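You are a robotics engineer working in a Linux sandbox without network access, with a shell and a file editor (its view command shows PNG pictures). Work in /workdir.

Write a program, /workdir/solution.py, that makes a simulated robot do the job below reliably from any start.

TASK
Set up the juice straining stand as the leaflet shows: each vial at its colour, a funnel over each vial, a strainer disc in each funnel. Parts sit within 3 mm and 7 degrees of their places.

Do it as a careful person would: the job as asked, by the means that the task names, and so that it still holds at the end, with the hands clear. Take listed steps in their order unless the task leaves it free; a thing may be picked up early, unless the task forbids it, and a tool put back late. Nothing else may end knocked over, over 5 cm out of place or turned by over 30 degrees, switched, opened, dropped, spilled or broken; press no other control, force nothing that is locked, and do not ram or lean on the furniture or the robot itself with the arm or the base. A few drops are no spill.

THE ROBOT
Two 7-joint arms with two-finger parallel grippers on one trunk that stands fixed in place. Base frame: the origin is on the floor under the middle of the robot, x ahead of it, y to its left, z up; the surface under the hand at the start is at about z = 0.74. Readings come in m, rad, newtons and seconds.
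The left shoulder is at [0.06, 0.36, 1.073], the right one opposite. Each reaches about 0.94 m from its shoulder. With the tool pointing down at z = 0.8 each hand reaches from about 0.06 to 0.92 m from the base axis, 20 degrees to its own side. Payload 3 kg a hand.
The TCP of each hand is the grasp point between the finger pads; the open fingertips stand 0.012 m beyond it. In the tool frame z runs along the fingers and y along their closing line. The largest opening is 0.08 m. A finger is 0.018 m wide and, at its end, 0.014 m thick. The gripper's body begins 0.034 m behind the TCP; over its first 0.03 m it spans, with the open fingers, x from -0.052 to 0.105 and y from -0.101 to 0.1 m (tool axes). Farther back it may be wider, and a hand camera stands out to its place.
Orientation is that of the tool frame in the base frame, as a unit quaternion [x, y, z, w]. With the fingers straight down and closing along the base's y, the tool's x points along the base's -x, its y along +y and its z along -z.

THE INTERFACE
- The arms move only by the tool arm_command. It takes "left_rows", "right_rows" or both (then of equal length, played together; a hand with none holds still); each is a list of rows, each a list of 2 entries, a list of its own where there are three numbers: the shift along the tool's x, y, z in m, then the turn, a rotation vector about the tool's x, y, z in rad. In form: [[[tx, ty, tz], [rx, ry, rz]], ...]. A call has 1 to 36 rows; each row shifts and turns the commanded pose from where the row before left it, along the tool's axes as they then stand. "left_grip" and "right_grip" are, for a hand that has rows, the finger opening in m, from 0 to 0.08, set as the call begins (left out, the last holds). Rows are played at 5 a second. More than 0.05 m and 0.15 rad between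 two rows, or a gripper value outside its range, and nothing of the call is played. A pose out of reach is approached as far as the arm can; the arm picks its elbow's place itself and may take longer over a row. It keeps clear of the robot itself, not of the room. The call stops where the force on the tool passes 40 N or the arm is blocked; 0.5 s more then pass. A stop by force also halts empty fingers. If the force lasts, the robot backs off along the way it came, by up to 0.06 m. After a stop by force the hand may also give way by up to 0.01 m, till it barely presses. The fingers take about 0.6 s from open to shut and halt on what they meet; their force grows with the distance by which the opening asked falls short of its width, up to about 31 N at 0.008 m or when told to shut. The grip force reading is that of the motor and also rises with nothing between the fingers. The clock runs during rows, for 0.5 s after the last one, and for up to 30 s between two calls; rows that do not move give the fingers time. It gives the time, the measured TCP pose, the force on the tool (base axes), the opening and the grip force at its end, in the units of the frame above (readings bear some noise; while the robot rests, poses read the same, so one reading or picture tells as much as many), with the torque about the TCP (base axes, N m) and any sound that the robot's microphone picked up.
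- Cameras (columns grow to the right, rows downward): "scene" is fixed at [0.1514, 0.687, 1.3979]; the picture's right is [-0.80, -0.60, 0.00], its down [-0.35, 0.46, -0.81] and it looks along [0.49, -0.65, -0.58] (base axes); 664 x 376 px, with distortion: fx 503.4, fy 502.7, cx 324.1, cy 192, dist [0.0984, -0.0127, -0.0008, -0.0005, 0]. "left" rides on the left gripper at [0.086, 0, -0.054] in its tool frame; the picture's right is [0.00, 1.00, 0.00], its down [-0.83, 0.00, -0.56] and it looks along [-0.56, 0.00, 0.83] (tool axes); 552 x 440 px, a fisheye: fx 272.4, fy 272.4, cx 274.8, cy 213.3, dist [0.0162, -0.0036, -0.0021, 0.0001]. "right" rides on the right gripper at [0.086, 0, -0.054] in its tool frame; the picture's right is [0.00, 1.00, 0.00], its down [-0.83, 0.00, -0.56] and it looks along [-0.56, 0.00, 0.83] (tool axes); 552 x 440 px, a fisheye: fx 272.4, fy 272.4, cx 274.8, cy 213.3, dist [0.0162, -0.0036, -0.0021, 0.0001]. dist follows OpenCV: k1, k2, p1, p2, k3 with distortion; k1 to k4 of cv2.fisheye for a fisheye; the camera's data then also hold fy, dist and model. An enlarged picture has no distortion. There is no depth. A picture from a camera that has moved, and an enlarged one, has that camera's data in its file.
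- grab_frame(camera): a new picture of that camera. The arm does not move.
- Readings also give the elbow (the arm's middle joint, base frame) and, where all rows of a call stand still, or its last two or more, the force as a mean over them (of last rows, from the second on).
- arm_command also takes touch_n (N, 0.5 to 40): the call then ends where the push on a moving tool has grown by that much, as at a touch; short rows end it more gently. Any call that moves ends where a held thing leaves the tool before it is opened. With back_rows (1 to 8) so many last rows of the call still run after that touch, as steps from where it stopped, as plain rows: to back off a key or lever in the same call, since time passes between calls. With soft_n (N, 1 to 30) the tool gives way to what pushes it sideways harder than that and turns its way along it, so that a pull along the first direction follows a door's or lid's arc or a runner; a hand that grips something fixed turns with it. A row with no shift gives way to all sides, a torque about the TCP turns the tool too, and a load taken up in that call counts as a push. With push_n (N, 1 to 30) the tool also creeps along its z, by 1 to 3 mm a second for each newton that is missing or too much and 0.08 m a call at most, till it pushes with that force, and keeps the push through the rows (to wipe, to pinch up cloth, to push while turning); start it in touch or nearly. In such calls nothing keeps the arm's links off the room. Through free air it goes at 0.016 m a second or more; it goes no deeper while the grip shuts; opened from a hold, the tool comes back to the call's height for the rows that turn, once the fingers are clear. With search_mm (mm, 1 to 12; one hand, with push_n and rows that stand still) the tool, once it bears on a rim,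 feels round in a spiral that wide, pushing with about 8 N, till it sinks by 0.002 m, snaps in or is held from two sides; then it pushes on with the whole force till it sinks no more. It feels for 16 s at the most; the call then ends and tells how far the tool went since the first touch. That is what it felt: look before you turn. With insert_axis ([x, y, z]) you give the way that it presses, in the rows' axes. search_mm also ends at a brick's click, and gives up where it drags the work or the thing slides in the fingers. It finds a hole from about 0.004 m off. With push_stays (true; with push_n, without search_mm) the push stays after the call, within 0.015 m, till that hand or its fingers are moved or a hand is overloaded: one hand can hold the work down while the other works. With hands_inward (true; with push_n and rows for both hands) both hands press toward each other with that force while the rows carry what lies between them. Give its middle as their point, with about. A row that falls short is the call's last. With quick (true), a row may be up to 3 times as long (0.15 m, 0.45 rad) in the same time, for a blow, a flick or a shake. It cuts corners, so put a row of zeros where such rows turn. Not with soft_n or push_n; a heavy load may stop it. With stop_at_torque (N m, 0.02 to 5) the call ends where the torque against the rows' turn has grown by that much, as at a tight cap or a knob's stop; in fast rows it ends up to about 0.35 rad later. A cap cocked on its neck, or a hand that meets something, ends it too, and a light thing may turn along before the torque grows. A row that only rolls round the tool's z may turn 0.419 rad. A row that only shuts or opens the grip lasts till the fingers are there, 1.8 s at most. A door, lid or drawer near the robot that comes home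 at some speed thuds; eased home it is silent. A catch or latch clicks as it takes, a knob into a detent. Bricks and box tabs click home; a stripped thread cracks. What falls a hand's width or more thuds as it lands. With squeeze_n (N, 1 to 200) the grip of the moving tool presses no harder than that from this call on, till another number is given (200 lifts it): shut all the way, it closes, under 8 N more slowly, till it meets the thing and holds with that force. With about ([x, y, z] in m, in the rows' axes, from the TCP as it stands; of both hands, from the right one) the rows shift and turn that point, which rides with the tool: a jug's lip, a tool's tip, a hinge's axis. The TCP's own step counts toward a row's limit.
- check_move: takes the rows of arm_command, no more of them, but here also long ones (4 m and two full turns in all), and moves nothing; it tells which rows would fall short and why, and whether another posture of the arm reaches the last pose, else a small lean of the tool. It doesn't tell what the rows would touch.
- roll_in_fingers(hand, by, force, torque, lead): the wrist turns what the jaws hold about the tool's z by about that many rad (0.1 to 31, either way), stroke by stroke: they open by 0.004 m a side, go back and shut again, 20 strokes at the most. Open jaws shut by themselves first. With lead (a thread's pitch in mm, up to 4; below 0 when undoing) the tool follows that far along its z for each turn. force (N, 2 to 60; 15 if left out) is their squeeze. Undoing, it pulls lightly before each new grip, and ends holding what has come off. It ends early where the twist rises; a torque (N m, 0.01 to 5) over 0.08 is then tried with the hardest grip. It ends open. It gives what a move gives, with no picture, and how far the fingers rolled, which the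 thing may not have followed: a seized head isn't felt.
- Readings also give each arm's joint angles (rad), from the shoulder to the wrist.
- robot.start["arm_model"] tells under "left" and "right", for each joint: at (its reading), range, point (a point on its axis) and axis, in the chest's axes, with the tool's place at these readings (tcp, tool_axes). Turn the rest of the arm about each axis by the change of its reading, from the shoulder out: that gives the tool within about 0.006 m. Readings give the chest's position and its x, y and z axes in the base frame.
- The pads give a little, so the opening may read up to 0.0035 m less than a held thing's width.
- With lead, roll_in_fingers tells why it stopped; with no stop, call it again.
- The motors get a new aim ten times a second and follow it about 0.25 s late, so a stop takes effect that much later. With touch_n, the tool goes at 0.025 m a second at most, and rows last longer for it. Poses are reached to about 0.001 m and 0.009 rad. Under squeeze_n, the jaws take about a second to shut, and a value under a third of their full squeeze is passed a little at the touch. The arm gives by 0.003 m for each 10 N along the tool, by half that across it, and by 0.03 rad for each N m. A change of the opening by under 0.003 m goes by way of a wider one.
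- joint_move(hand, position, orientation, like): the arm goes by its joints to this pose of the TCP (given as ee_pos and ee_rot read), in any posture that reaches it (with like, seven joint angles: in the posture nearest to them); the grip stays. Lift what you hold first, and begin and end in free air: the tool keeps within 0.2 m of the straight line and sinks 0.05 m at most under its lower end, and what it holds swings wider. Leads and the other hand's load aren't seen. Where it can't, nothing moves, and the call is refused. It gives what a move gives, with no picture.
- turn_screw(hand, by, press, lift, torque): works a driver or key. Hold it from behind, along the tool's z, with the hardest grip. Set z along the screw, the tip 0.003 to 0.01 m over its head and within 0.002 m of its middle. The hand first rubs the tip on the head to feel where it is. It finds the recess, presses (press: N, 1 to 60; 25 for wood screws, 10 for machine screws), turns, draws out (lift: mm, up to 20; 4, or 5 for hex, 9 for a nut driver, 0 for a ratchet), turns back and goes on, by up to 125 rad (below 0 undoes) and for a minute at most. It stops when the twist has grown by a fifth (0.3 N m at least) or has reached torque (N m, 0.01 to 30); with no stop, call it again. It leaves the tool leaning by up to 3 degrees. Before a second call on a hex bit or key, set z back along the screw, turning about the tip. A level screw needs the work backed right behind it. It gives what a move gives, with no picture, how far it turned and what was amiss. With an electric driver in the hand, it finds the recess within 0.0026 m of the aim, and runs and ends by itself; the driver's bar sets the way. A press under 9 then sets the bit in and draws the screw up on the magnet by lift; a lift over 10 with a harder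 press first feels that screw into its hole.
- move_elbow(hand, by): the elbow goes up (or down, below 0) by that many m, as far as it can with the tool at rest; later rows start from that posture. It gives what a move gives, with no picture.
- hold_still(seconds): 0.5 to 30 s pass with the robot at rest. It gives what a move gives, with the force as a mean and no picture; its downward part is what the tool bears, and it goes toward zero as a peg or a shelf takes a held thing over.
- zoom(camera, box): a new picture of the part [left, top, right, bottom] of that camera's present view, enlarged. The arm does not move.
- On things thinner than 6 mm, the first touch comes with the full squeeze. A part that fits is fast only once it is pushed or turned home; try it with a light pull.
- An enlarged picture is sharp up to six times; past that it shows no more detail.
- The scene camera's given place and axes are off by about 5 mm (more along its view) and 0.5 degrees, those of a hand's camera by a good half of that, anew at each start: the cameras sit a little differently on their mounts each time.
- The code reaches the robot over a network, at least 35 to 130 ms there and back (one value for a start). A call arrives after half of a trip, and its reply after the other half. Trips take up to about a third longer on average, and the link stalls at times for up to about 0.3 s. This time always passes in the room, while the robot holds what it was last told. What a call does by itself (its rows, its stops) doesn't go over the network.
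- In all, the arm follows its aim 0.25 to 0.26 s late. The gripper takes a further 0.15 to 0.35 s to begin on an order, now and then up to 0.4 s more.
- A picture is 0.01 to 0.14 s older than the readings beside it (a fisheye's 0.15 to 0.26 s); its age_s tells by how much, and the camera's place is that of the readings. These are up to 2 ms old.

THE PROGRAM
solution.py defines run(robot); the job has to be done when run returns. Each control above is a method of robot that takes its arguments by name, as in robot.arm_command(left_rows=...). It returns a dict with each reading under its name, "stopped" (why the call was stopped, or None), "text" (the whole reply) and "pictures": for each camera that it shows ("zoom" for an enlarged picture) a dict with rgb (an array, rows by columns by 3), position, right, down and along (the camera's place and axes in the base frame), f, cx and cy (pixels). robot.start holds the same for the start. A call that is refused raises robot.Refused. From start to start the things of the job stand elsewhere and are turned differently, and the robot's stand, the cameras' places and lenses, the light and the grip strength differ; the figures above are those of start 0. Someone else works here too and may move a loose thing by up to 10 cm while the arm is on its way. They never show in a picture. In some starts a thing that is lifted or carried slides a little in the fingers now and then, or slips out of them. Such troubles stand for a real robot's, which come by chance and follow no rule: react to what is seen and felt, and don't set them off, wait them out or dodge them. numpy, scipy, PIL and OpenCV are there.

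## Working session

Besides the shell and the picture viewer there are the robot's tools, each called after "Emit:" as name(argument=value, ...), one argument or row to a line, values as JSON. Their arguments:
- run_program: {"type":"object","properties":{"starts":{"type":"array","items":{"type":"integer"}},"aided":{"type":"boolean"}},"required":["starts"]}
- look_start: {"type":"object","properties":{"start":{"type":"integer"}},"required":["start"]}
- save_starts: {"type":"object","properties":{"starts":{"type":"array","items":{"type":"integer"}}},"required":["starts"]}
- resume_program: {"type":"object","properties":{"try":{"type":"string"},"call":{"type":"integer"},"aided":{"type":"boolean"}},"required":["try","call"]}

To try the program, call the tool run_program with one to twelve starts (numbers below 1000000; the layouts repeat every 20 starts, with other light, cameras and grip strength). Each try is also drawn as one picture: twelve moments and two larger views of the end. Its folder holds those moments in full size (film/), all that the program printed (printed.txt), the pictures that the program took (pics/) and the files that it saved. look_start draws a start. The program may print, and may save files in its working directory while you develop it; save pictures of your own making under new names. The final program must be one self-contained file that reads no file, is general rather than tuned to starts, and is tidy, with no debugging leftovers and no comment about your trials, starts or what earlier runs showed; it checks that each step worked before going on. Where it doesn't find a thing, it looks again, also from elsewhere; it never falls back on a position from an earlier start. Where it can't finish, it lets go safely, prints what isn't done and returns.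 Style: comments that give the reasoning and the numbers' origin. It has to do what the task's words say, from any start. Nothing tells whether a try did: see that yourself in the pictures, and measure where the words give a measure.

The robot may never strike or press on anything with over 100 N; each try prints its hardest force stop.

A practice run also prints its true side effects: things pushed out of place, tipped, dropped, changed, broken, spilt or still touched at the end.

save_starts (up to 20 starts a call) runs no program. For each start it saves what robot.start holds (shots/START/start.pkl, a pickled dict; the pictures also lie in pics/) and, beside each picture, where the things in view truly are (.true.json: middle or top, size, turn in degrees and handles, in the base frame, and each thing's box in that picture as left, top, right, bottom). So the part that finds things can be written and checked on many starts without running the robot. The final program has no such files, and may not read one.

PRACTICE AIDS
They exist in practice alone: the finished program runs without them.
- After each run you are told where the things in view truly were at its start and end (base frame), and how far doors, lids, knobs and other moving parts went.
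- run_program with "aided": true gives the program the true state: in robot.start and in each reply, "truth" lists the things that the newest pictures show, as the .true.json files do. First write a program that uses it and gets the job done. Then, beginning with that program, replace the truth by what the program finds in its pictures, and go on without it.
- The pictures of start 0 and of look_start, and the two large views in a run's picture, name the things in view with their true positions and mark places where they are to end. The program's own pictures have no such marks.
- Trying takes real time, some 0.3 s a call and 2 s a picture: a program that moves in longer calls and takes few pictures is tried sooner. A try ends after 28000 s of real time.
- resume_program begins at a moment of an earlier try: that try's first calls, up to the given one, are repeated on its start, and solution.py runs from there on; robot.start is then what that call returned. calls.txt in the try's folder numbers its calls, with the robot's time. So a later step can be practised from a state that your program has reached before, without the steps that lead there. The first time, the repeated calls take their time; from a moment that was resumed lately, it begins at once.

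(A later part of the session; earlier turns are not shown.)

```bash
cd /workdir; cat src/a_shapes.py
```

```text
"""Sets up the juice straining stand in the leaflet's order: vials, pillars, bar, funnels, discs.

The hand cameras find every thing by fitting its known outline to the edges in their pictures.
Each part is then looked at from close by, picked up, measured again in the fingers, lowered
into its seat by touch and checked there. Lengths are in m, angles in rad unless said otherwise.
"""
from copy import copy
from functools import lru_cache
from itertools import islice, product

import cv2
import numpy as np
from scipy.linalg import block_diag
from scipy.ndimage import gaussian_filter
from scipy.spatial.transform import Rotation

UP = np.array([0.0, 0.0, 1.0])
DOWNWARD = np.diag([-1.0, 1.0, -1.0])  # the tool with its fingers straight down
TABLE = 0.74


def turn(vector):
    return Rotation.from_rotvec(vector).as_matrix()


def turn_between(a, b):
    """The rotation vector of the shortest turn that takes direction a to direction b."""
    cross = np.cross(a, b)
    sine = np.linalg.norm(cross)
    if sine < 1e-9:
        return np.zeros(3) if a @ b > 0 else np.pi * unit(np.cross(a, [0.6, 0.8, 0.0]))
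    return cross / sine * np.arctan2(sine, a @ b)


def unit(v):
    return v / np.maximum(np.linalg.norm(v, axis=-1, keepdims=True), 1e-12)


def pose(rotation=np.eye(3), position=(0, 0, 0)):
    matrix = np.eye(4)
    matrix[:3, :3], matrix[:3, 3] = rotation, position
    return matrix


def shifted(matrix, offset):
    return pose(matrix[:3, :3], matrix[:3, 3] + offset)


def apply(matrix, points):
    return points @ matrix[:3, :3].T + matrix[:3, 3]


def into(matrix, points):
    return (points - matrix[:3, 3]) @ matrix[:3, :3]


def distance(a, b):
    return np.linalg.norm(a[:3, 3] - b[:3, 3])


def angle_between(a, b):
    return np.arccos(np.clip((np.sum(a[:3, :3] * b[:3, :3]) - 1) / 2, -1, 1))


def tool_turn(yaw, tilt):
    """Tool orientation, from degrees. A positive tilt lifts the camera's side of the hand."""
    return turn(np.radians(yaw) * UP) @ DOWNWARD @ turn([0, np.radians(tilt), 0])


# ---------------------------------------------------------------------------------------------
# Shapes. An outline is an array of rows [point, tangent].

def circle(centre, radius, step):
    count = max(8, round(2 * np.pi * radius / step))
    angle = (np.arange(count) + 0.5) * 2 * np.pi / count
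    cos, sin, zero = np.cos(angle), np.sin(angle), np.zeros(count)
    return np.hstack([np.c_[cos, sin, zero] * radius + centre, np.c_[-sin, cos, zero]])


def line(a, b, step):
    a, b = np.array(a, float), np.array(b, float)
    count = max(1, round(np.linalg.norm(b - a) / step))
    share = (np.arange(count)[:, None] + 0.5) / count
    return np.hstack([a + share * (b - a), np.tile(unit(b - a), (count, 1))])


def rectangle(low, high, z, step):
    corners = [(low[0], low[1], z), (high[0], low[1], z), (high[0], high[1], z),
               (low[0], high[1], z)]
    return np.vstack([line(corners[i - 1], corners[i], step) for i in range(4)])


class Solid:
    """A union of boxes (low corner, high corner) and of cylinders (radius, from, to) about z."""

    def __init__(self, boxes=(), cylinders=()):
        self.boxes = [(np.array(low, float), np.array(high, float)) for low, high in boxes]
        self.cylinders = list(cylinders)
        boxes = [*boxes, *(((-r, -r, low), (r, r, high)) for r, low, high in cylinders)]
        self.corners = np.array([corner for box in boxes for corner in product(*zip(*box))])
        low, high = np.transpose(boxes, (1, 2, 0))[..., None]
        self.centres, self.halves = (low + high) / 2, (high - low) / 2
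        self.ball = (self.corners.min(0) + self.corners.max(0)) / 2  # a sphere round it all
        self.ball_radius = np.linalg.norm(self.corners - self.ball, axis=1).max()
        self.extent = self.corners.max(0) - self.ball

    def distance(self, points):
        """Signed distance of points in the solid's own frame."""
        flat = points.reshape(-1, 3).T
        x, y, z = (np.abs(flat[i] - self.centres[i]) - self.halves[i] for i in range(3))
        if self.cylinders:
            first = len(self.boxes)
            x[first:], y[first:] = np.hypot(flat[0], flat[1]) - self.halves[0, first:], -np.inf
        outside = np.sqrt(np.maximum(x, 0) ** 2 + np.maximum(y, 0) ** 2 + np.maximum(z, 0) ** 2)
        inside = np.minimum(np.maximum(np.maximum(x, y), z), 0)
        return (outside + inside).min(0).reshape(points.shape[:-1])

    def hides(self, points, eye, grow):
        """Which points the solid, grown by so much, hides from the eye (all in its own frame)."""
        hidden = np.zeros(len(points), bool)
        aside = np.linalg.norm(np.cross(unit(eye - points), self.ball - eye), axis=1)
        near = aside < self.ball_radius + 2 * abs(grow)
        if near.any():
            hidden[near] = self.blocks(points[near], eye - points[near], grow)
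        return hidden

    def blocks(self, points, ray, grow):
        ray = np.where(np.abs(ray) < 1e-9, 1e-9, ray)
        hidden = np.zeros(len(points), bool)
        for low, high in self.boxes:
            a, b = (low - grow - points) / ray, (high + grow - points) / ray
            enter, leave = np.minimum(a, b).max(1), np.maximum(a, b).min(1)
            hidden |= np.maximum(enter, 0) < np.minimum(leave, 1)
        if self.cylinders:
            square = (ray[:, :2] ** 2).sum(1)
            nearest = -(points[:, :2] * ray[:, :2]).sum(1) / square
            miss = ((points[:, :2] + nearest[:, None] * ray[:, :2]) ** 2).sum(1)
        for radius, bottom, top in self.cylinders:
            half = np.sqrt(np.maximum((radius + grow) ** 2 - miss, 0) / square)
            a = (bottom - grow - points[:, 2]) / ray[:, 2]
            b = (top + grow - points[:, 2]) / ray[:, 2]
            enter = np.maximum(np.minimum(a, b), nearest - half)
            leave = np.minimum(np.maximum(a, b), nearest + half)
            hidden |= np.maximum(enter, 0) < np.minimum(leave, 1)
        return hidden

    def surface(self, step):
        """Points all over the surface, no further apart than step."""
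        def span(a, b):
            return np.linspace(a, b, int(np.ceil((b - a) / step)) + 1)

        points = []
        for low, high in self.boxes:
            grid = np.stack(np.meshgrid(*map(span, low, high)), -1).reshape(-1, 3)
            points.append(grid[(np.isclose(grid, low) | np.isclose(grid, high)).any(1)])
        for radius, bottom, top in self.cylinders:
            points += [circle(z * UP, radius, step)[:, :3] for z in span(bottom, top)]
        return np.vstack(points)


class Round(Solid):
    """A turned part. Its frame stands at its foot, with z along its axis.

    grips: heights for the middle of the pads, best first. leans: degrees from upright in which
    it lies by itself. bore: inner radius of an open top.
    """

    def __init__(self, name, cylinders, grips, leans, bore=0.0):
        super().__init__(cylinders=cylinders)
        self.name, self.leans, self.height = name, leans, cylinders[-1][2]
        self.grips = [(height * UP, 2 * radius) for height in grips
                      for radius, bottom, top in cylinders if bottom < height <= top]
        self.middle = self.height / 2 * UP
        self.cloud = self.surface(0.005)
        self.rings = [circle(z * UP, r, 0.0025) for r, low, high in cylinders for z in (low, high)]
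        if bore:
            self.rings.append(circle(self.height * UP, bore, 0.004))
        # 40 rows of the outline as seen from 0.3 m off, every 5 degrees from the axis.
        outlines = [self.outline(self.middle + turn([0, angle, 0]) @ (0.3 * UP))
                    for angle in np.radians(np.arange(0, 181, 5))]
        self.sketches = np.array([rows[np.arange(40) * len(rows) // 40] for rows in outlines])

    def outline(self, eye):
        rows = list(self.rings)
        reach, bearing = np.hypot(eye[0], eye[1]), np.arctan2(eye[1], eye[0])
        for radius, bottom, top in self.cylinders:
            if reach > 1.5 * radius:  # the flanks are where the lines of sight graze
                for side in (-1, 1):
                    angle = bearing + side * np.arccos(radius / reach)
                    x, y = radius * np.cos(angle), radius * np.sin(angle)
                    rows.append(line((x, y, bottom), (x, y, top), 0.0025))
        rows = np.vstack(rows)
        return rows[~self.hides(rows[:, :3], eye, -0.0003)]

    def sketch(self, middles, axes, eye):
        """The points and tangents of rough outlines, for many poses at once."""
        sight = unit(eye - middles)
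        cosine = (sight * axes).sum(1, keepdims=True)
        across = unit(sight - cosine * axes)
        frames = np.stack([across, np.cross(axes, across), axes], 1)
        rows = self.sketches[np.rint(np.degrees(np.arccos(cosine[:, 0])) / 5).astype(int)]
        return middles[:, None] + (rows[..., :3] - self.middle) @ frames, rows[..., 3:] @ frames


class Plate(Solid):
    """A flat thing. Its frame lies in its top face, with y along its length."""

    def __init__(self, name, low, high, thickness, marks, depth=None):
        super().__init__(boxes=[((*low, -(depth or thickness)), (*high, 0))])
        self.name, self.thickness, self.leans = name, thickness, ()
        # Held across its width near the middle, with the fingertips just above its underside.
        self.grips = [(np.array([0, y, 0.0105 - thickness]), high[0] - low[0])
                      for y in (0, 0.015, -0.015, 0.03, -0.03)]
        self.middle = np.zeros(3)
        self.cloud = self.surface(0.008)
        self.face = np.vstack([rectangle(low, high, 0, 0.008)] + marks)
        self.rows = np.vstack([self.face, rectangle(low, high, -thickness, 0.016)])

    def outline(self, eye):
        return self.rows[~self.hides(self.rows[:, :3], eye, -0.0003)]


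# All sizes were measured in enlarged pictures of the things, to about 0.2 mm.
VIAL = Round('vial', [(0.014, 0, 0.062)], (0.050, 0.056, 0.060, 0.036, 0.021, 0.006), (90,),
             bore=0.012)
PILLAR = Round('pillar', [(0.011, 0, 0.076), (0.0044, 0.076, 0.092)],
               (0.065, 0.071, 0.052, 0.037, 0.022, 0.007), (90,))
FUNNEL = Round('funnel', [(0.0038, 0, 0.012), (0.0098, 0.0173, 0.028), (0.021, 0.028, 0.056)],
               (0.045, 0.050, 0.038, 0.032), (58, 90), bore=0.0185)
DISC = Round('disc', [(0.017, 0, 0.003), (0.0034, 0.003, 0.029), (0.0064, 0.031, 0.045)],
             (0.039, 0.042, 0.032, 0.001), (104,))

VIAL_HOLES = 0.056 * np.arange(2, -3, -1)  # along the base and the bar, from the robot's left
PILLAR_HOLES = (0.158, -0.158)
HOLE_DEPTH = 0.013  # of all holes in the base
SHOULDER = 0.076  # the height on a pillar at which the bar rests
CUP = 0.028  # the height on a funnel at which it rests on the bar
CUP_FLOOR = 0.0315  # the height in a funnel at which a disc rests
LABEL_X = -0.0305  # the coloured labels are 17 x 36 mm and lie in front of their holes

BASE = Plate('base', (-0.044, -0.18), (0.036, 0.18), 0.021,
             [circle((0, y, 0), 0.0146, 0.004) for y in VIAL_HOLES]
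             + [circle((0, y, 0), 0.0114, 0.004) for y in PILLAR_HOLES]
             + [rectangle((LABEL_X - 0.0085, y - 0.018), (LABEL_X + 0.0085, y + 0.018), 0, 0.008)
                for y in VIAL_HOLES])
LETTERS = Solid([((LABEL_X - 0.005, y - 0.004, 0), (LABEL_X + 0.005, y + 0.004, 0))
                 for y in VIAL_HOLES])
BAR = Plate('bar', (-0.022, -0.174), (0.022, 0.174), 0.012,
            [circle((0, y, 0), 0.0107, 0.003) for y in VIAL_HOLES]
            + [circle((0, y, 0), 0.0048, 0.003) for y in PILLAR_HOLES])
RACK_HOLES = [(0, -0.056, 0), (0, 0, 0), (0, 0.056, 0), (0.06, -0.028, 0), (0.06, 0.028, 0)]
RACK_TOP = 0.038
RACK = Plate('rack', (-0.029, -0.086), (0.089, 0.086), 0.008,
             [circle(hole, 0.0115, 0.005) for hole in RACK_HOLES], depth=RACK_TOP)
# The leaflet is an A3 board with a printed grid. Its x runs up the board from the lower edge.
LEAFLET = Plate('leaflet', (0, -0.213), (0.305, 0.213), 0.004,
                [line((0.01, y, 0), (0.276, y, 0), 0.016) for y in (-0.102, 0, 0.102)]
                + [line((0.143, -0.2, 0), (0.143, 0.2, 0), 0.016)])
LEAFLET_LEAN = turn([0, -np.radians(60), 0])


def spins(shape, at):
    """The poses in which the shape looks the same as at this one."""
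    step = 15 if isinstance(shape, Round) else 180
    return [at @ pose(turn(angle * UP)) for angle in np.radians(np.arange(0, 360, step))]


@lru_cache(maxsize=64)
def hand_solid(opening, whole=True):
    """The gripper in the tool frame: the data sheet's extents, filled in from side views.

    If not whole, it is only what the hand's own camera can have in its picture.
    """
    boxes = [((-0.025, -0.102, -0.100), (0.025, 0.102, -0.034))]  # body
    if whole:
        boxes += [((-0.054, -0.018, -0.080), (-0.025, 0.018, -0.038)),  # box on the body
                  ((0.070, -0.020, -0.083), (0.108, 0.020, -0.038)),  # camera
                  ((0.025, -0.009, -0.098), (0.075, 0.009, -0.060)),  # camera stalk
                  ((-0.060, -0.110, -0.160), (0.060, 0.110, -0.100))]  # flange, handle and cable
    for inner, outer, top, tip, half in ((0, 0.0145, -0.0065, 0.012, 0.009),  # pad
                                         (0.009, 0.021, -0.015, -0.0065, 0.010),
                                         (0.012, 0.027, -0.034, -0.015, 0.0105)):
        near, far = opening / 2 + inner, opening / 2 + outer
        boxes += [((-half, near, top), (half, far, tip)), ((-half, -far, top), (half, -near, tip))]
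    return Solid(boxes)


PAD_MIDDLE = 0.003  # beyond the TCP


class Thing:
    """A shape at a pose. A vial also has a hue, and a part in its place a thing that bears it."""

    def __init__(self, shape, at=None):
        self.shape, self.at = shape, at
        self.hue = self.bearer = None
        self.vetted = False  # whether it is known to stay within reach as the stand grows

    def put(self, rotation, middle):
        self.at = pose(rotation, middle - rotation @ self.shape.middle)
        return self

    @property
    def axis(self):
        return self.at[:3, 2]

    @property
    def middle(self):
        return apply(self.at, self.shape.middle)

    @property
    def cloud(self):
        return apply(self.at, self.shape.cloud)

    @property
    def lean(self):
        return np.arccos(np.clip(self.axis[2], -1, 1))

    def distance(self, points):
        return self.shape.distance(into(self.at, points))

    def can_rest(self, others, slack):
        """Whether it touches the table or one of the others, and is mostly outside them."""
        cloud = self.cloud
        height = cloud[:, 2].min() - TABLE
        gaps = np.min([np.ones(len(cloud))] + [other.distance(cloud) for other in others], 0)
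        return height > -slack and min(height, gaps.min()) < slack and np.mean(gaps < -slack) < 0.25

    def settle(self):
        """A part found within 4 mm of the table rests on it, upright if within 5 degrees of that."""
        if self.cloud[:, 2].min() < TABLE + 0.004:
            if self.lean < np.radians(2 if self.shape is BAR else 5):
                self.put(turn(turn_between(self.axis, UP)) @ self.at[:3, :3], self.middle)
            self.at = shifted(self.at, (TABLE - self.cloud[:, 2].min()) * UP)

    def hides(self, points, eye, grow):
        return self.shape.hides(into(self.at, points), into(self.at, eye), grow)

    def outline(self, eye):
        rows = self.shape.outline(into(self.at, eye))
        return apply(self.at, rows[:, :3]), rows[:, 3:] @ self.at[:3, :3].T
```

```bash
cd /workdir; cat src/b_vision.py
```

```text
# ---------------------------------------------------------------------------------------------
# Pictures

# The hand camera's nominal pose in the tool frame, from the robot's description.
CAMERA = pose(turn([0, -0.5974, 0]) @ turn(np.pi / 2 * UP), (0.0862, 0, -0.0545))


class Mount:
    """How a hand camera truly sits, as a small shift and turn of the pose that is reported."""

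    def __init__(self):
        self.error = np.eye(4)


class View:
    """One fisheye picture from a hand camera."""

    def __init__(self, picture, mount, opening):
        self.mount, self.rgb = mount, picture['rgb'].astype(np.float32)
        self.focus, self.bend = picture['f'], picture['dist']
        self.centre = np.array([picture['cx'], picture['cy']]) - 0.5  # given from a pixel's corner
        axes = np.column_stack([picture[name] for name in ('right', 'down', 'along')])
        self.reported = pose(Rotation.from_matrix(axes).as_matrix(), picture['position'])
        self.tool = self.reported @ np.linalg.inv(CAMERA)
        self.hand = Thing(hand_solid(opening, whole=False), self.tool)
        self.smooth = cv2.GaussianBlur(self.rgb, (0, 0), 0.8)
        # Outside the lens's circle the picture is black; its border is no edge of a thing.
        black = cv2.morphologyEx((self.rgb.max(2) < 4).astype(np.uint8), cv2.MORPH_OPEN,
                                 np.ones((7, 7)))
        self.usable = cv2.erode(1 - black, np.ones((11, 11)), borderValue=0) > 0
        self.fine, self.coarse = self.edge_fields()

    @property
    def camera(self):
        return self.reported @ self.mount.error

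    @property
    def eye(self):
        return self.camera[:3, 3]

    def edge_fields(self):
        """Per pixel a complex number: size = edge strength (0 to 1), angle = twice its normal's.

        Logarithms make it independent of the light. The strength is taken against the
        picture's median, which is its grain, or against 1 % contrast a pixel if that is more.
        In the second field each edge is thinned to its crest and spread again by 2 px, so a
        rough guess finds it and a broad highlight counts no more than a faint outline.
        """
        dy, dx = np.gradient(cv2.GaussianBlur(np.log(self.rgb + 12), (0, 0), 1), axis=(0, 1))
        field = ((dx + 1j * dy) ** 2).sum(2).astype(np.complex64)
        size = np.abs(field)
        field /= size + max(9 * np.median(size[self.usable]), 3 * 0.01 ** 2)
        rows, columns = np.indices(size.shape, np.float32)
        normal, crest = np.exp(0.5j * np.angle(field)), self.usable.copy()
        for side in (normal, -normal):
            crest &= size >= cv2.remap(size, columns + side.real, rows + side.imag, cv2.INTER_LINEAR)
        spread = gaussian_filter(field * crest, 2) * 2 * np.sqrt(2 * np.pi, dtype=np.float32)
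        return field, spread / np.maximum(np.abs(spread), 1)

    def project(self, points):
        local = into(self.camera, points)
        off_axis = np.hypot(local[..., 0], local[..., 1]) + 1e-12
        angle = np.arctan2(off_axis, local[..., 2])
        square, (k1, k2, k3, k4) = np.minimum(angle ** 2, 2), self.bend
        radius = angle * (1 + square * (k1 + square * (k2 + square * (k3 + square * k4))))
        return self.centre + local[..., :2] * (self.focus * radius / off_axis)[..., None]

    def trace(self, points, tangents):
        """Pixels of outline points, and the outline's unit normals there as complex numbers."""
        pixels = self.project(points)
        along = unit(self.project(points + 1e-4 * tangents) - pixels)
        return pixels, 1j * (along[..., 0] + 1j * along[..., 1])

    def at(self, image, pixels):
        """The image's values at the nearest pixels; those outside get the border's."""
        index = np.rint(pixels).astype(int)
        return image[np.clip(index[..., 1], 0, image.shape[0] - 1),
                     np.clip(index[..., 0], 0, image.shape[1] - 1)]

    def sees(self, points, others=(), grow=0.001):
        seen = self.at(self.usable, self.project(points))
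        for other in [self.hand, *others]:
            seen &= ~other.hides(points, self.eye, grow)
        return seen

    def free_mask(self, things):
        """The pixels that show neither the hand nor one of these things (every 4th is tested)."""
        rows, columns = self.usable.shape
        offset = (np.mgrid[2:rows:4, 2:columns:4][::-1].T - self.centre) / self.focus
        radius = np.linalg.norm(offset, axis=-1, keepdims=True)
        angle = radius / (1 + self.bend[0] * radius ** 2)
        rays = np.concatenate([np.sin(angle) * unit(offset), np.cos(angle)], -1)
        far = apply(self.camera, 1.5 * rays.reshape(-1, 3))
        free = self.sees(far, things, 0.002).reshape(rays.shape[:2]).T.astype(np.uint8)
        return cv2.resize(free, (columns, rows), interpolation=cv2.INTER_NEAREST) > 0

    def unexplained(self, things):
        """The pixels whose edges are none of these things'.

        A part may lie on a plate, so a plate explains only the edges that run along its own.
        """
        plates = [thing for thing in things if thing.shape in (BASE, BAR, RACK)]
        rest = [thing for thing in things if thing not in plates]
        rest += [Thing(LETTERS, plate.at) for plate in plates if plate.shape is BASE]
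        mask = self.free_mask(rest) & self.usable
        if plates:
            outlines = [self.visible_outline(plate, plates)[:2] for plate in plates]
            points, tangents = map(np.vstack, zip(*outlines))
            strokes = self.project(points[:, None] + tangents[:, None] * [[-0.008], [0.008]])
            normals = self.trace(points, tangents)[1]
            sector = np.rint(np.angle(self.coarse) * 6 / np.pi) % 12  # of 15 degrees in direction
            sector[np.abs(self.coarse) < 0.15] = -1
            for i in range(12):
                along = (normals ** 2 * np.exp(-1j * i * np.pi / 6)).real > 0.7  # within 23 degrees
                near = cv2.polylines(np.zeros(mask.shape, np.uint8),
                                     list(np.rint(strokes[along]).astype(np.int32)), False, 1, 7)
                mask &= (near == 0) | (sector != i)
        return mask

    def sharpness(self, points):
        """The weight of this view: things beyond 0.3 m are small in it, and so are vague."""
        return np.minimum(1, 0.3 / np.linalg.norm(points - self.eye, axis=-1)) ** 2

    def edges(self, pixels, normals, reach):
        """Signed distance from each pixel to the best edge along its normal, and its quality."""
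        steps = np.arange(-reach - 1, reach + 1.1, 0.5)
        spots = (pixels[:, 0] + 1j * pixels[:, 1])[:, None] + steps * normals[:, None]
        profile = sum(cv2.remap(self.smooth, (spots + side).real.astype(np.float32),
                                (spots + side).imag.astype(np.float32), cv2.INTER_CUBIC)
                      for side in (-1j * normals[:, None], 0, 1j * normals[:, None]))
        slope = np.linalg.norm(profile[:, 2:] - profile[:, :-2], axis=2)
        before, here, after = slope[:, :-2], slope[:, 1:-1], slope[:, 2:]
        steps, spots = steps[2:-2], spots[:, 2:-2]
        field = self.at(self.fine, np.stack([spots.real, spots.imag], -1))
        quality = np.maximum((field * np.conj(normals[:, None]) ** 2).real, 0)
        quality *= (here >= before) & (here > after)
        best = (quality * np.exp(-(steps / reach) ** 2)).argmax(1)
        pick = np.arange(len(pixels)), best
        a, b, c = before[pick], here[pick], after[pick]
        between = 0.25 * (a - c) / np.minimum(a - 2 * b + c, -1e-6)  # the parabola's vertex
        return steps[best] + np.clip(between, -0.25, 0.25), quality[pick]

    def support(self, points, tangents):
        """For each outline point, the quality of an edge that runs within about 1.3 px of it."""
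        miss, quality = self.edges(*self.trace(points, tangents), 2)
        return quality * np.exp(-(miss / 1.3) ** 4)

    def in_front(self, thing, others):
        """Those of the others that are near the line of sight to the thing."""
        def ball(one):
            offset = apply(one.at, one.shape.ball) - self.eye
            ratio = one.shape.ball_radius / np.linalg.norm(offset)
            return unit(offset), np.arcsin(ratio) if ratio < 1 else np.pi

        direction, spread = ball(thing)
        return [other for other, (way, angle) in zip(others, map(ball, others))
                if other is not thing and way @ direction > np.cos(min(spread + angle, np.pi))]

    def visible_outline(self, thing, others):
        points, tangents = thing.outline(self.eye)
        seen = self.sees(points, self.in_front(thing, others), 0.0)
        return points[seen], tangents[seen], seen.mean()


# ---------------------------------------------------------------------------------------------
# Fitting outlines to edges

def freedom(shift, angle, axes=np.eye(3)):
    """How far a thing may plausibly be from its guess, along and about axes (as information)."""
    both = np.kron(np.eye(2), axes)
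    return both @ np.diag(1 / np.r_[shift, angle] ** 2) @ both.T


STANDING = freedom((0.02, 0.02, 2e-5), (1e-4, 1e-4, 0.2))  # upright on a known level
SETTLED = freedom((0.003, 0.003, 2e-5), (1e-4, 1e-4, 0.02))  # the same, but seen before
RESTING = freedom((0.01, 0.01, 2e-5), (0.02, 0.02, 0.2))  # lying as it was seen to lie
LOOSE = freedom((0.02, 0.02, 0.004), (0.3, 0.3, 0.3))
MOUNT_PLAY = freedom((0.002,) * 3, (0.005,) * 3)  # as the robot's description gives it


def fit(thing, play, views, others=(), reaches=(7, 5, 3, 2, 2), mount=None):
    """Moves the thing, and the camera on its mount if one is given, till its outline meets edges.

    Gauss-Newton on the distances in pixels, once for each reach of the search for edges.
    """
    prior, moved = block_diag(play, MOUNT_PLAY), np.zeros(12)
    for reach in reaches:
        slopes, misses, weights = [np.zeros((0, 12))], [np.zeros(0)], [np.zeros(0)]
        for view in views:
            points, tangents, _ = view.visible_outline(thing, others)
            if len(points) < 4:
                continue
            pixels, normals = view.trace(points, tangents)
            miss, quality = view.edges(pixels, normals, reach)
            moves = (view.project(points[:, None] + 1e-5 * np.eye(3)) - pixels[:, None]) / 1e-5
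            gain = moves[..., 0] * normals.real[:, None] + moves[..., 1] * normals.imag[:, None]
            axes = view.camera[:3, :3] * (view.mount is mount)
            slopes.append(np.c_[gain, np.cross(points - thing.middle, gain),
                                -gain @ axes, -np.cross(points - view.eye, gain) @ axes])
            misses.append(miss)
            weights.append(quality ** 2)
        slope, miss, weight = np.vstack(slopes), np.concatenate(misses), np.concatenate(weights)
        step = np.zeros(12)
        for spread in (reach / 2, reach / 3, reach / 4, reach / 4):  # wrong edges fade out
            weighted = slope.T * (weight / (1 + ((miss - slope @ step) / spread) ** 2))
            step = np.linalg.solve(weighted @ slope + prior, weighted @ miss - prior @ moved)
        moved += step
        thing.put(turn(step[3:6]) @ thing.at[:3, :3], thing.middle + step[:3])
        if mount:
            mount.error = mount.error @ pose(turn(step[9:]), step[6:9])


def match(thing, views, others=()):
    """How well the outline lies on edges (0 to 1), and the largest share of it that one view sees."""
    total, count, share = 0.0, 1e-9, 0.0
    for view in views:
        points, tangents, seen = view.visible_outline(thing, others)
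        if len(points) < 4:
            continue
        weight = view.sharpness(thing.middle)
        total += weight * view.support(points, tangents).sum()
        count += weight * len(points)
        share = max(share, seen)
    return total / count, share


def best_views(thing, views, others=(), count=5):
    """The views that show most of the thing, and from nearest."""
    worth = [view.visible_outline(thing, others)[2] / np.linalg.norm(thing.middle - view.eye)
             for view in views]
    return [views[i] for i in np.argsort(worth)[::-1][:count] if worth[i] > 0]


def colours(points, view, others):
    return view.at(view.smooth, view.project(points[view.sees(points, others, 0.0)]))


def tint(points, views, others):
    """The middling colour at these points as a complex number: angle = hue, size = saturation."""
    seen = np.vstack([np.zeros((0, 3))] + [colours(points, view, others) for view in views])
    if not len(seen):
        return 0j
    shares = seen / (seen.sum(1, keepdims=True) + 1)
    tints = shares @ np.exp(2j * np.pi / 3 * np.arange(3))
    return complex(np.median(tints.real), np.median(tints.imag))


def tint_of(vial, views, others):
    flank = apply(vial.at, np.linspace(0.016, 0.05, 12)[:, None] * UP)
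    return tint(flank, best_views(vial, views, others), others)


def openness(vial, views, others):
    """How much the vial's top looks like an open end; 0 if it is in doubt or not to be seen.

    An open end is about 0.3 times as bright as the flank; a closed one 0.55 times if it faces
    sideways, and brighter than the flank if it faces up.
    """
    body = vial.cloud[np.abs(VIAL.cloud[:, 2] - VIAL.middle[2]) < 0.02]
    outward = np.cross(vial.axis, np.cross(body - vial.middle, vial.axis))
    rings = [circle(VIAL.height * UP, radius, 0.002)[:, :3] for radius in (0.004, 0.008)]
    face, doubtful, ratios = apply(vial.at, np.vstack(rings)), 0.39 + 0.4 * max(vial.axis[2], 0), []
    for view in views:
        end = colours(face, view, others)
        flank = colours(body[outward @ (view.eye - vial.middle) > 0], view, others)
        if unit(view.eye - face[0]) @ vial.axis > 0.3 and len(end) > 20 and len(flank) > 20:
            ratios.append(np.median(end.max(1)) / np.median(flank.max(1)))
    return 1 - np.median(ratios) / doubtful if ratios else 0.0


def pin_evidence(pillar, views, others):
    """Adds up the edges along the pin's outline, less the 0.25 that any spot has by chance."""
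    total = 0.0
    for view in views:
        points, tangents, _ = view.visible_outline(pillar, others)
        pin = into(pillar.at, points)[:, 2] > SHOULDER + 0.002
        if pin.sum() >= 4:
            support = view.support(points[pin], tangents[pin])
            total += view.sharpness(pillar.middle) * (support - 0.25).sum()
    return total


def tell_ends(part, views, others):
    """A vial or a pillar matches about as well the wrong way round. This turns it the right way."""
    if part.shape in (VIAL, PILLAR):
        evidence = openness if part.shape is VIAL else pin_evidence
        views, body = best_views(part, views, others), part.shape.cylinders[0][2]
        flipped = Thing(part.shape, part.at @ pose(DOWNWARD, body * UP))
        if evidence(flipped, views, others) > evidence(part, views, others):
            part.at = flipped.at


# ---------------------------------------------------------------------------------------------
# Searching

def plane_grid(low, high, z, step):
    x, y = np.meshgrid(np.arange(low[0], high[0], step), np.arange(low[1], high[1], step),
                       indexing='ij')
    return np.stack([x, y, np.full_like(x, z)], -1)


def directions(shape, leans):
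    """Axes at these leans (degrees), so dense that the part's ends lie 6 mm apart."""
    axes = []
    for lean in np.radians(leans):
        count = max(1, round(np.pi * shape.height * np.sin(lean) / 0.006))
        headings = turn(np.arange(count)[:, None] * 2 * np.pi / count * UP)
        axes.append(headings @ turn([0, lean, 0]) @ UP)
    return np.vstack(axes)


class Search:
    """Guesses where things are from the edges that no known thing explains, and tests the guesses."""

    CUBE = 0.03  # within a cube this size an outline looks the same and only shifts in the picture

    def __init__(self, views, known):
        self.views, self.known = views, known
        self.masks = {view: view.unexplained(known) for view in views}

    def plates(self, shape, z, low, high, yaws):
        """Guesses for a level plate at height z within the box, by correlating edge fields."""
        step, half = 0.0025, 76  # the template spans +-0.19 m, the base's half diagonal
        grid = plane_grid(np.array(low) - half * step, np.array(high) + half * step, z, step)
        field, cover = 0, 0.3  # starting above 0 plays down what is seen only from far off
        for view, mask in self.masks.items():
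            pixels = view.project(grid)
            weight, edge = view.at(mask, pixels) * view.sharpness(grid), view.at(view.coarse, pixels)
            # A gradient in the picture becomes one in the plane by the chain rule.
            normal = np.sqrt(edge)
            along_x, along_y = (slope[..., 0] * normal.real + slope[..., 1] * normal.imag
                                for slope in np.gradient(pixels, axis=(0, 1)))
            field = field + weight * np.abs(edge) * np.exp(2j * np.arctan2(along_y, along_x))
            cover = cover + weight
        field = gaussian_filter(field / cover, 0.8)
        field, peaks = np.dstack([field.real, field.imag]).astype(np.float32), []
        for yaw in np.radians(yaws):
            rotation = turn(yaw * UP)
            cells = np.rint(shape.face[:, :3] @ rotation.T / step).astype(int) + half
            angle = 2 * (np.arctan2(shape.face[:, 4], shape.face[:, 3]) + yaw + np.pi / 2)
            template = np.zeros((2 * half + 1, 2 * half + 1, 2), np.float32)
            template[cells[:, 0], cells[:, 1]] = np.c_[np.cos(angle), np.sin(angle)]
            _, score, _, (j, i) = cv2.minMaxLoc(cv2.matchTemplate(field, template, cv2.TM_CCORR))
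            peaks.append((score, pose(rotation, grid[i + half, j + half])))
        return [Thing(shape, at) for _, at in sorted(peaks, key=lambda peak: -peak[0])[:4]]

    def leaflets(self, low, high):
        """Tries the leaflet's outline all over the box, turned by up to 28 degrees from the robot."""
        places = plane_grid(low, high, TABLE + 0.003, 0.01).reshape(-1, 3)
        views = best_views(Thing(LEAFLET, pose(LEAFLET_LEAN, places.mean(0))), self.views, self.known)
        fields = [gaussian_filter(view.coarse * self.masks[view], 3) for view in views]  # 1 cm steps
        rows, peaks = LEAFLET.face[::3], []
        for yaw in np.radians(np.arange(-28, 29, 4)):
            rotation = turn(yaw * UP) @ LEAFLET_LEAN
            points, score = places[:, None] + rows[:, :3] @ rotation.T, 0
            for view, field in zip(views, fields):
                pixels, normals = view.trace(points, rows[:, 3:] @ rotation.T)
                score = score + (view.at(field, pixels) * np.conj(normals) ** 2).real.sum(1)
            peaks += [(score[i], pose(rotation, places[i])) for i in np.argsort(-score)[:3]]
        return [Thing(LEAFLET, at) for _, at in sorted(peaks, key=lambda peak: -peak[0])[:6]]

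    def busy(self, centres):
        """Those of the cubes that show edges, busiest first, each with its four best views."""
        probes = self.CUBE * np.random.default_rng(0).uniform(-0.8, 0.8, (200, 3)) * (1, 1, 0.5)
        seen, busy, weights = [], [], []
        for view, mask in self.masks.items():
            pixels = view.project(centres[:, None] + probes)
            free = view.at(mask, pixels)
            edges = view.at(view.coarse, pixels) * free
            seen.append(free.mean(1))
            # Edges that all run one way, like the table's, cancel in the second term.
            busy.append(np.abs(edges).mean(1) - 0.7 * np.abs(edges.mean(1)))
            weights.append(view.sharpness(centres))
        ranked = []
        for centre, share, edgy, weight in zip(centres, *map(np.transpose, (seen, busy, weights))):
            best = [i for i in np.argsort(-weight * share)[:4] if share[i] > 0.2]
            # What is really in the cube shows in every view; edges before or behind it do not.
            interest = (edgy[best].sum() / (share[best].sum() + 0.5)
                        + min(edgy[best] / share[best], default=0)) / 2
            if interest > 0.05:  # bare table stays under this
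                ranked.append((interest, centre, [self.views[i] for i in best]))
        return [entry[1:] for entry in sorted(ranked, key=lambda entry: -entry[0])]

    def scores(self, shape, middles, axes, cells, views):
        """How well the outline lies on edges, for each pose (rows) moved to each cell (columns)."""
        total, cover = 0, 30.0  # so that a few outline points cannot score well alone
        for view in views:
            mask, weight = self.masks[view], view.sharpness(middles[0])
            pixels, normals = view.trace(*shape.sketch(middles, axes, view.eye))
            pixels = np.clip(np.rint(pixels), 0, np.array(mask.shape[::-1]) - 1).astype(int)
            shifts = view.project(middles[0] + cells) - view.project(middles[0])
            # The edges are spread by 2 px, so shifts that close together share a look-up.
            stride = np.array([1, mask.shape[1]])
            shifts, cell = np.unique(2 * np.rint(shifts / 2).astype(int) @ stride,
                                     return_inverse=True)
            spots = (pixels @ stride)[:, None] + shifts[:, None]
            free = mask.take(spots, mode='clip')
            edges = view.coarse.take(spots, mode='clip') * free
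            along = edges @ np.conj(normals[..., None]).astype(np.complex64) ** 2
            total += weight * along[:, cell, 0].real
            cover += weight * free.sum(2)[:, cell]
        return total / cover

    def rounds(self, shape, cubes, count, leans=None):
        """So many guesses for a round part in these cubes, without near twins.

        With leans the part rests on the table; without, it may lie any way and at any height.
        """
        steps = np.arange(-self.CUBE / 2, self.CUBE / 2, 0.0025)
        cells = np.array(list(product(steps, steps, [0] if leans else steps[1::2])))
        axes = directions(shape, leans or np.linspace(0, 180, round(shape.height / 0.0038) + 1))
        upward = np.c_[np.hypot(axes[:, 0], axes[:, 1]), np.zeros(len(axes)), axes[:, 2]]
        heights = TABLE - ((shape.cloud - shape.middle) @ upward.T).min(0)
        peaks = []
        for (centre, views), first in product(cubes, range(0, len(axes), 100)):
            some = axes[first:first + 100]
            middles = np.tile(centre, (len(some), 1))
            if leans:
                middles[:, 2] = heights[first:first + 100]
            scores = self.scores(shape, middles, some, cells, views)
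            peaks += zip(scores.max(1), middles + cells[scores.argmax(1)], some)
        kept = []
        for score, middle, axis in sorted(peaks, key=lambda peak: -peak[0])[:100 * count]:
            if score < 0.1 or len(kept) == count:
                break
            near = [(np.linalg.norm(middle - other.middle), axis @ other.axis) for other in kept]
            if (not any(apart < 0.007 and cosine > 0.92 for apart, cosine in near)
                    and sum(apart < 0.03 for apart, _ in near) < 8):  # one spot must not take all
                guess = Thing(shape).put(turn(turn_between(UP, axis)), middle)
                if guess.can_rest(self.known, 0.008):
                    kept.append(guess)
        return kept

    def rate(self, thing, views):
        """Like match, but on unexplained edges alone, and less if too little of it is in sight."""
        enough = 0.3 if thing.shape is LEAFLET else 0.6  # the leaflet never fits into one picture
        total = count = whole = 1e-9
        for view in views:
            points, tangents, share = view.visible_outline(thing, self.known)
            if len(points) >= 4:
                free = view.at(self.masks[view], view.project(points))
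                weight = view.sharpness(thing.middle)
                total += weight * view.support(points, tangents) @ free
                count += weight * free.sum()
                whole += weight * len(points) / share
        return total / max(count, enough * whole, 1) * thing.can_rest(self.known, 0.004)

    def refine(self, guess, play):
        views = best_views(guess, self.views, self.known)
        fit(guess, play, views[:3], self.known, (6, 5, 4, 3))
        if self.rate(guess, views) > 0.25:
            fit(guess, play, views, self.known, (3, 2, 2))
        return self.rate(guess, views)

    def polish(self, thing, score):
        """Fits it again from guesses strewn some 4 mm round it, and keeps the best with its match.

        One fit alone may lock on to a highlight or a shadow that runs beside the true edge.
        """
        chance = np.random.default_rng(0)
        arms = np.linalg.norm(np.cross((thing.shape.cloud - thing.shape.middle)[:, None], np.eye(3)),
                              axis=2).max(0)
        for _ in range(12):
            guess = Thing(thing.shape).put(thing.at[:3, :3] @ turn(chance.normal(0, 0.005 / arms)),
                                           thing.middle + chance.normal(0, 0.004, 3))
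            if (better := self.refine(guess, LOOSE)) > score:
                score, thing.at = better, guess.at
        return score

    def best(self, guesses, play, count=1):
        """Up to so many of the guesses, refined and from different spots, with their matches."""
        kept = []
        for guess, score in sorted(((guess, self.refine(guess, play)) for guess in guesses),
                                   key=lambda pair: -pair[1]):
            if len(kept) < count and score > 0.2 and all(
                    np.linalg.norm(guess.middle - other.middle) > 0.025 for other, _ in kept):
                kept.append((guess, self.polish(guess, score) if play is LOOSE else score))
        return sorted(kept, key=lambda pair: -pair[1])
```

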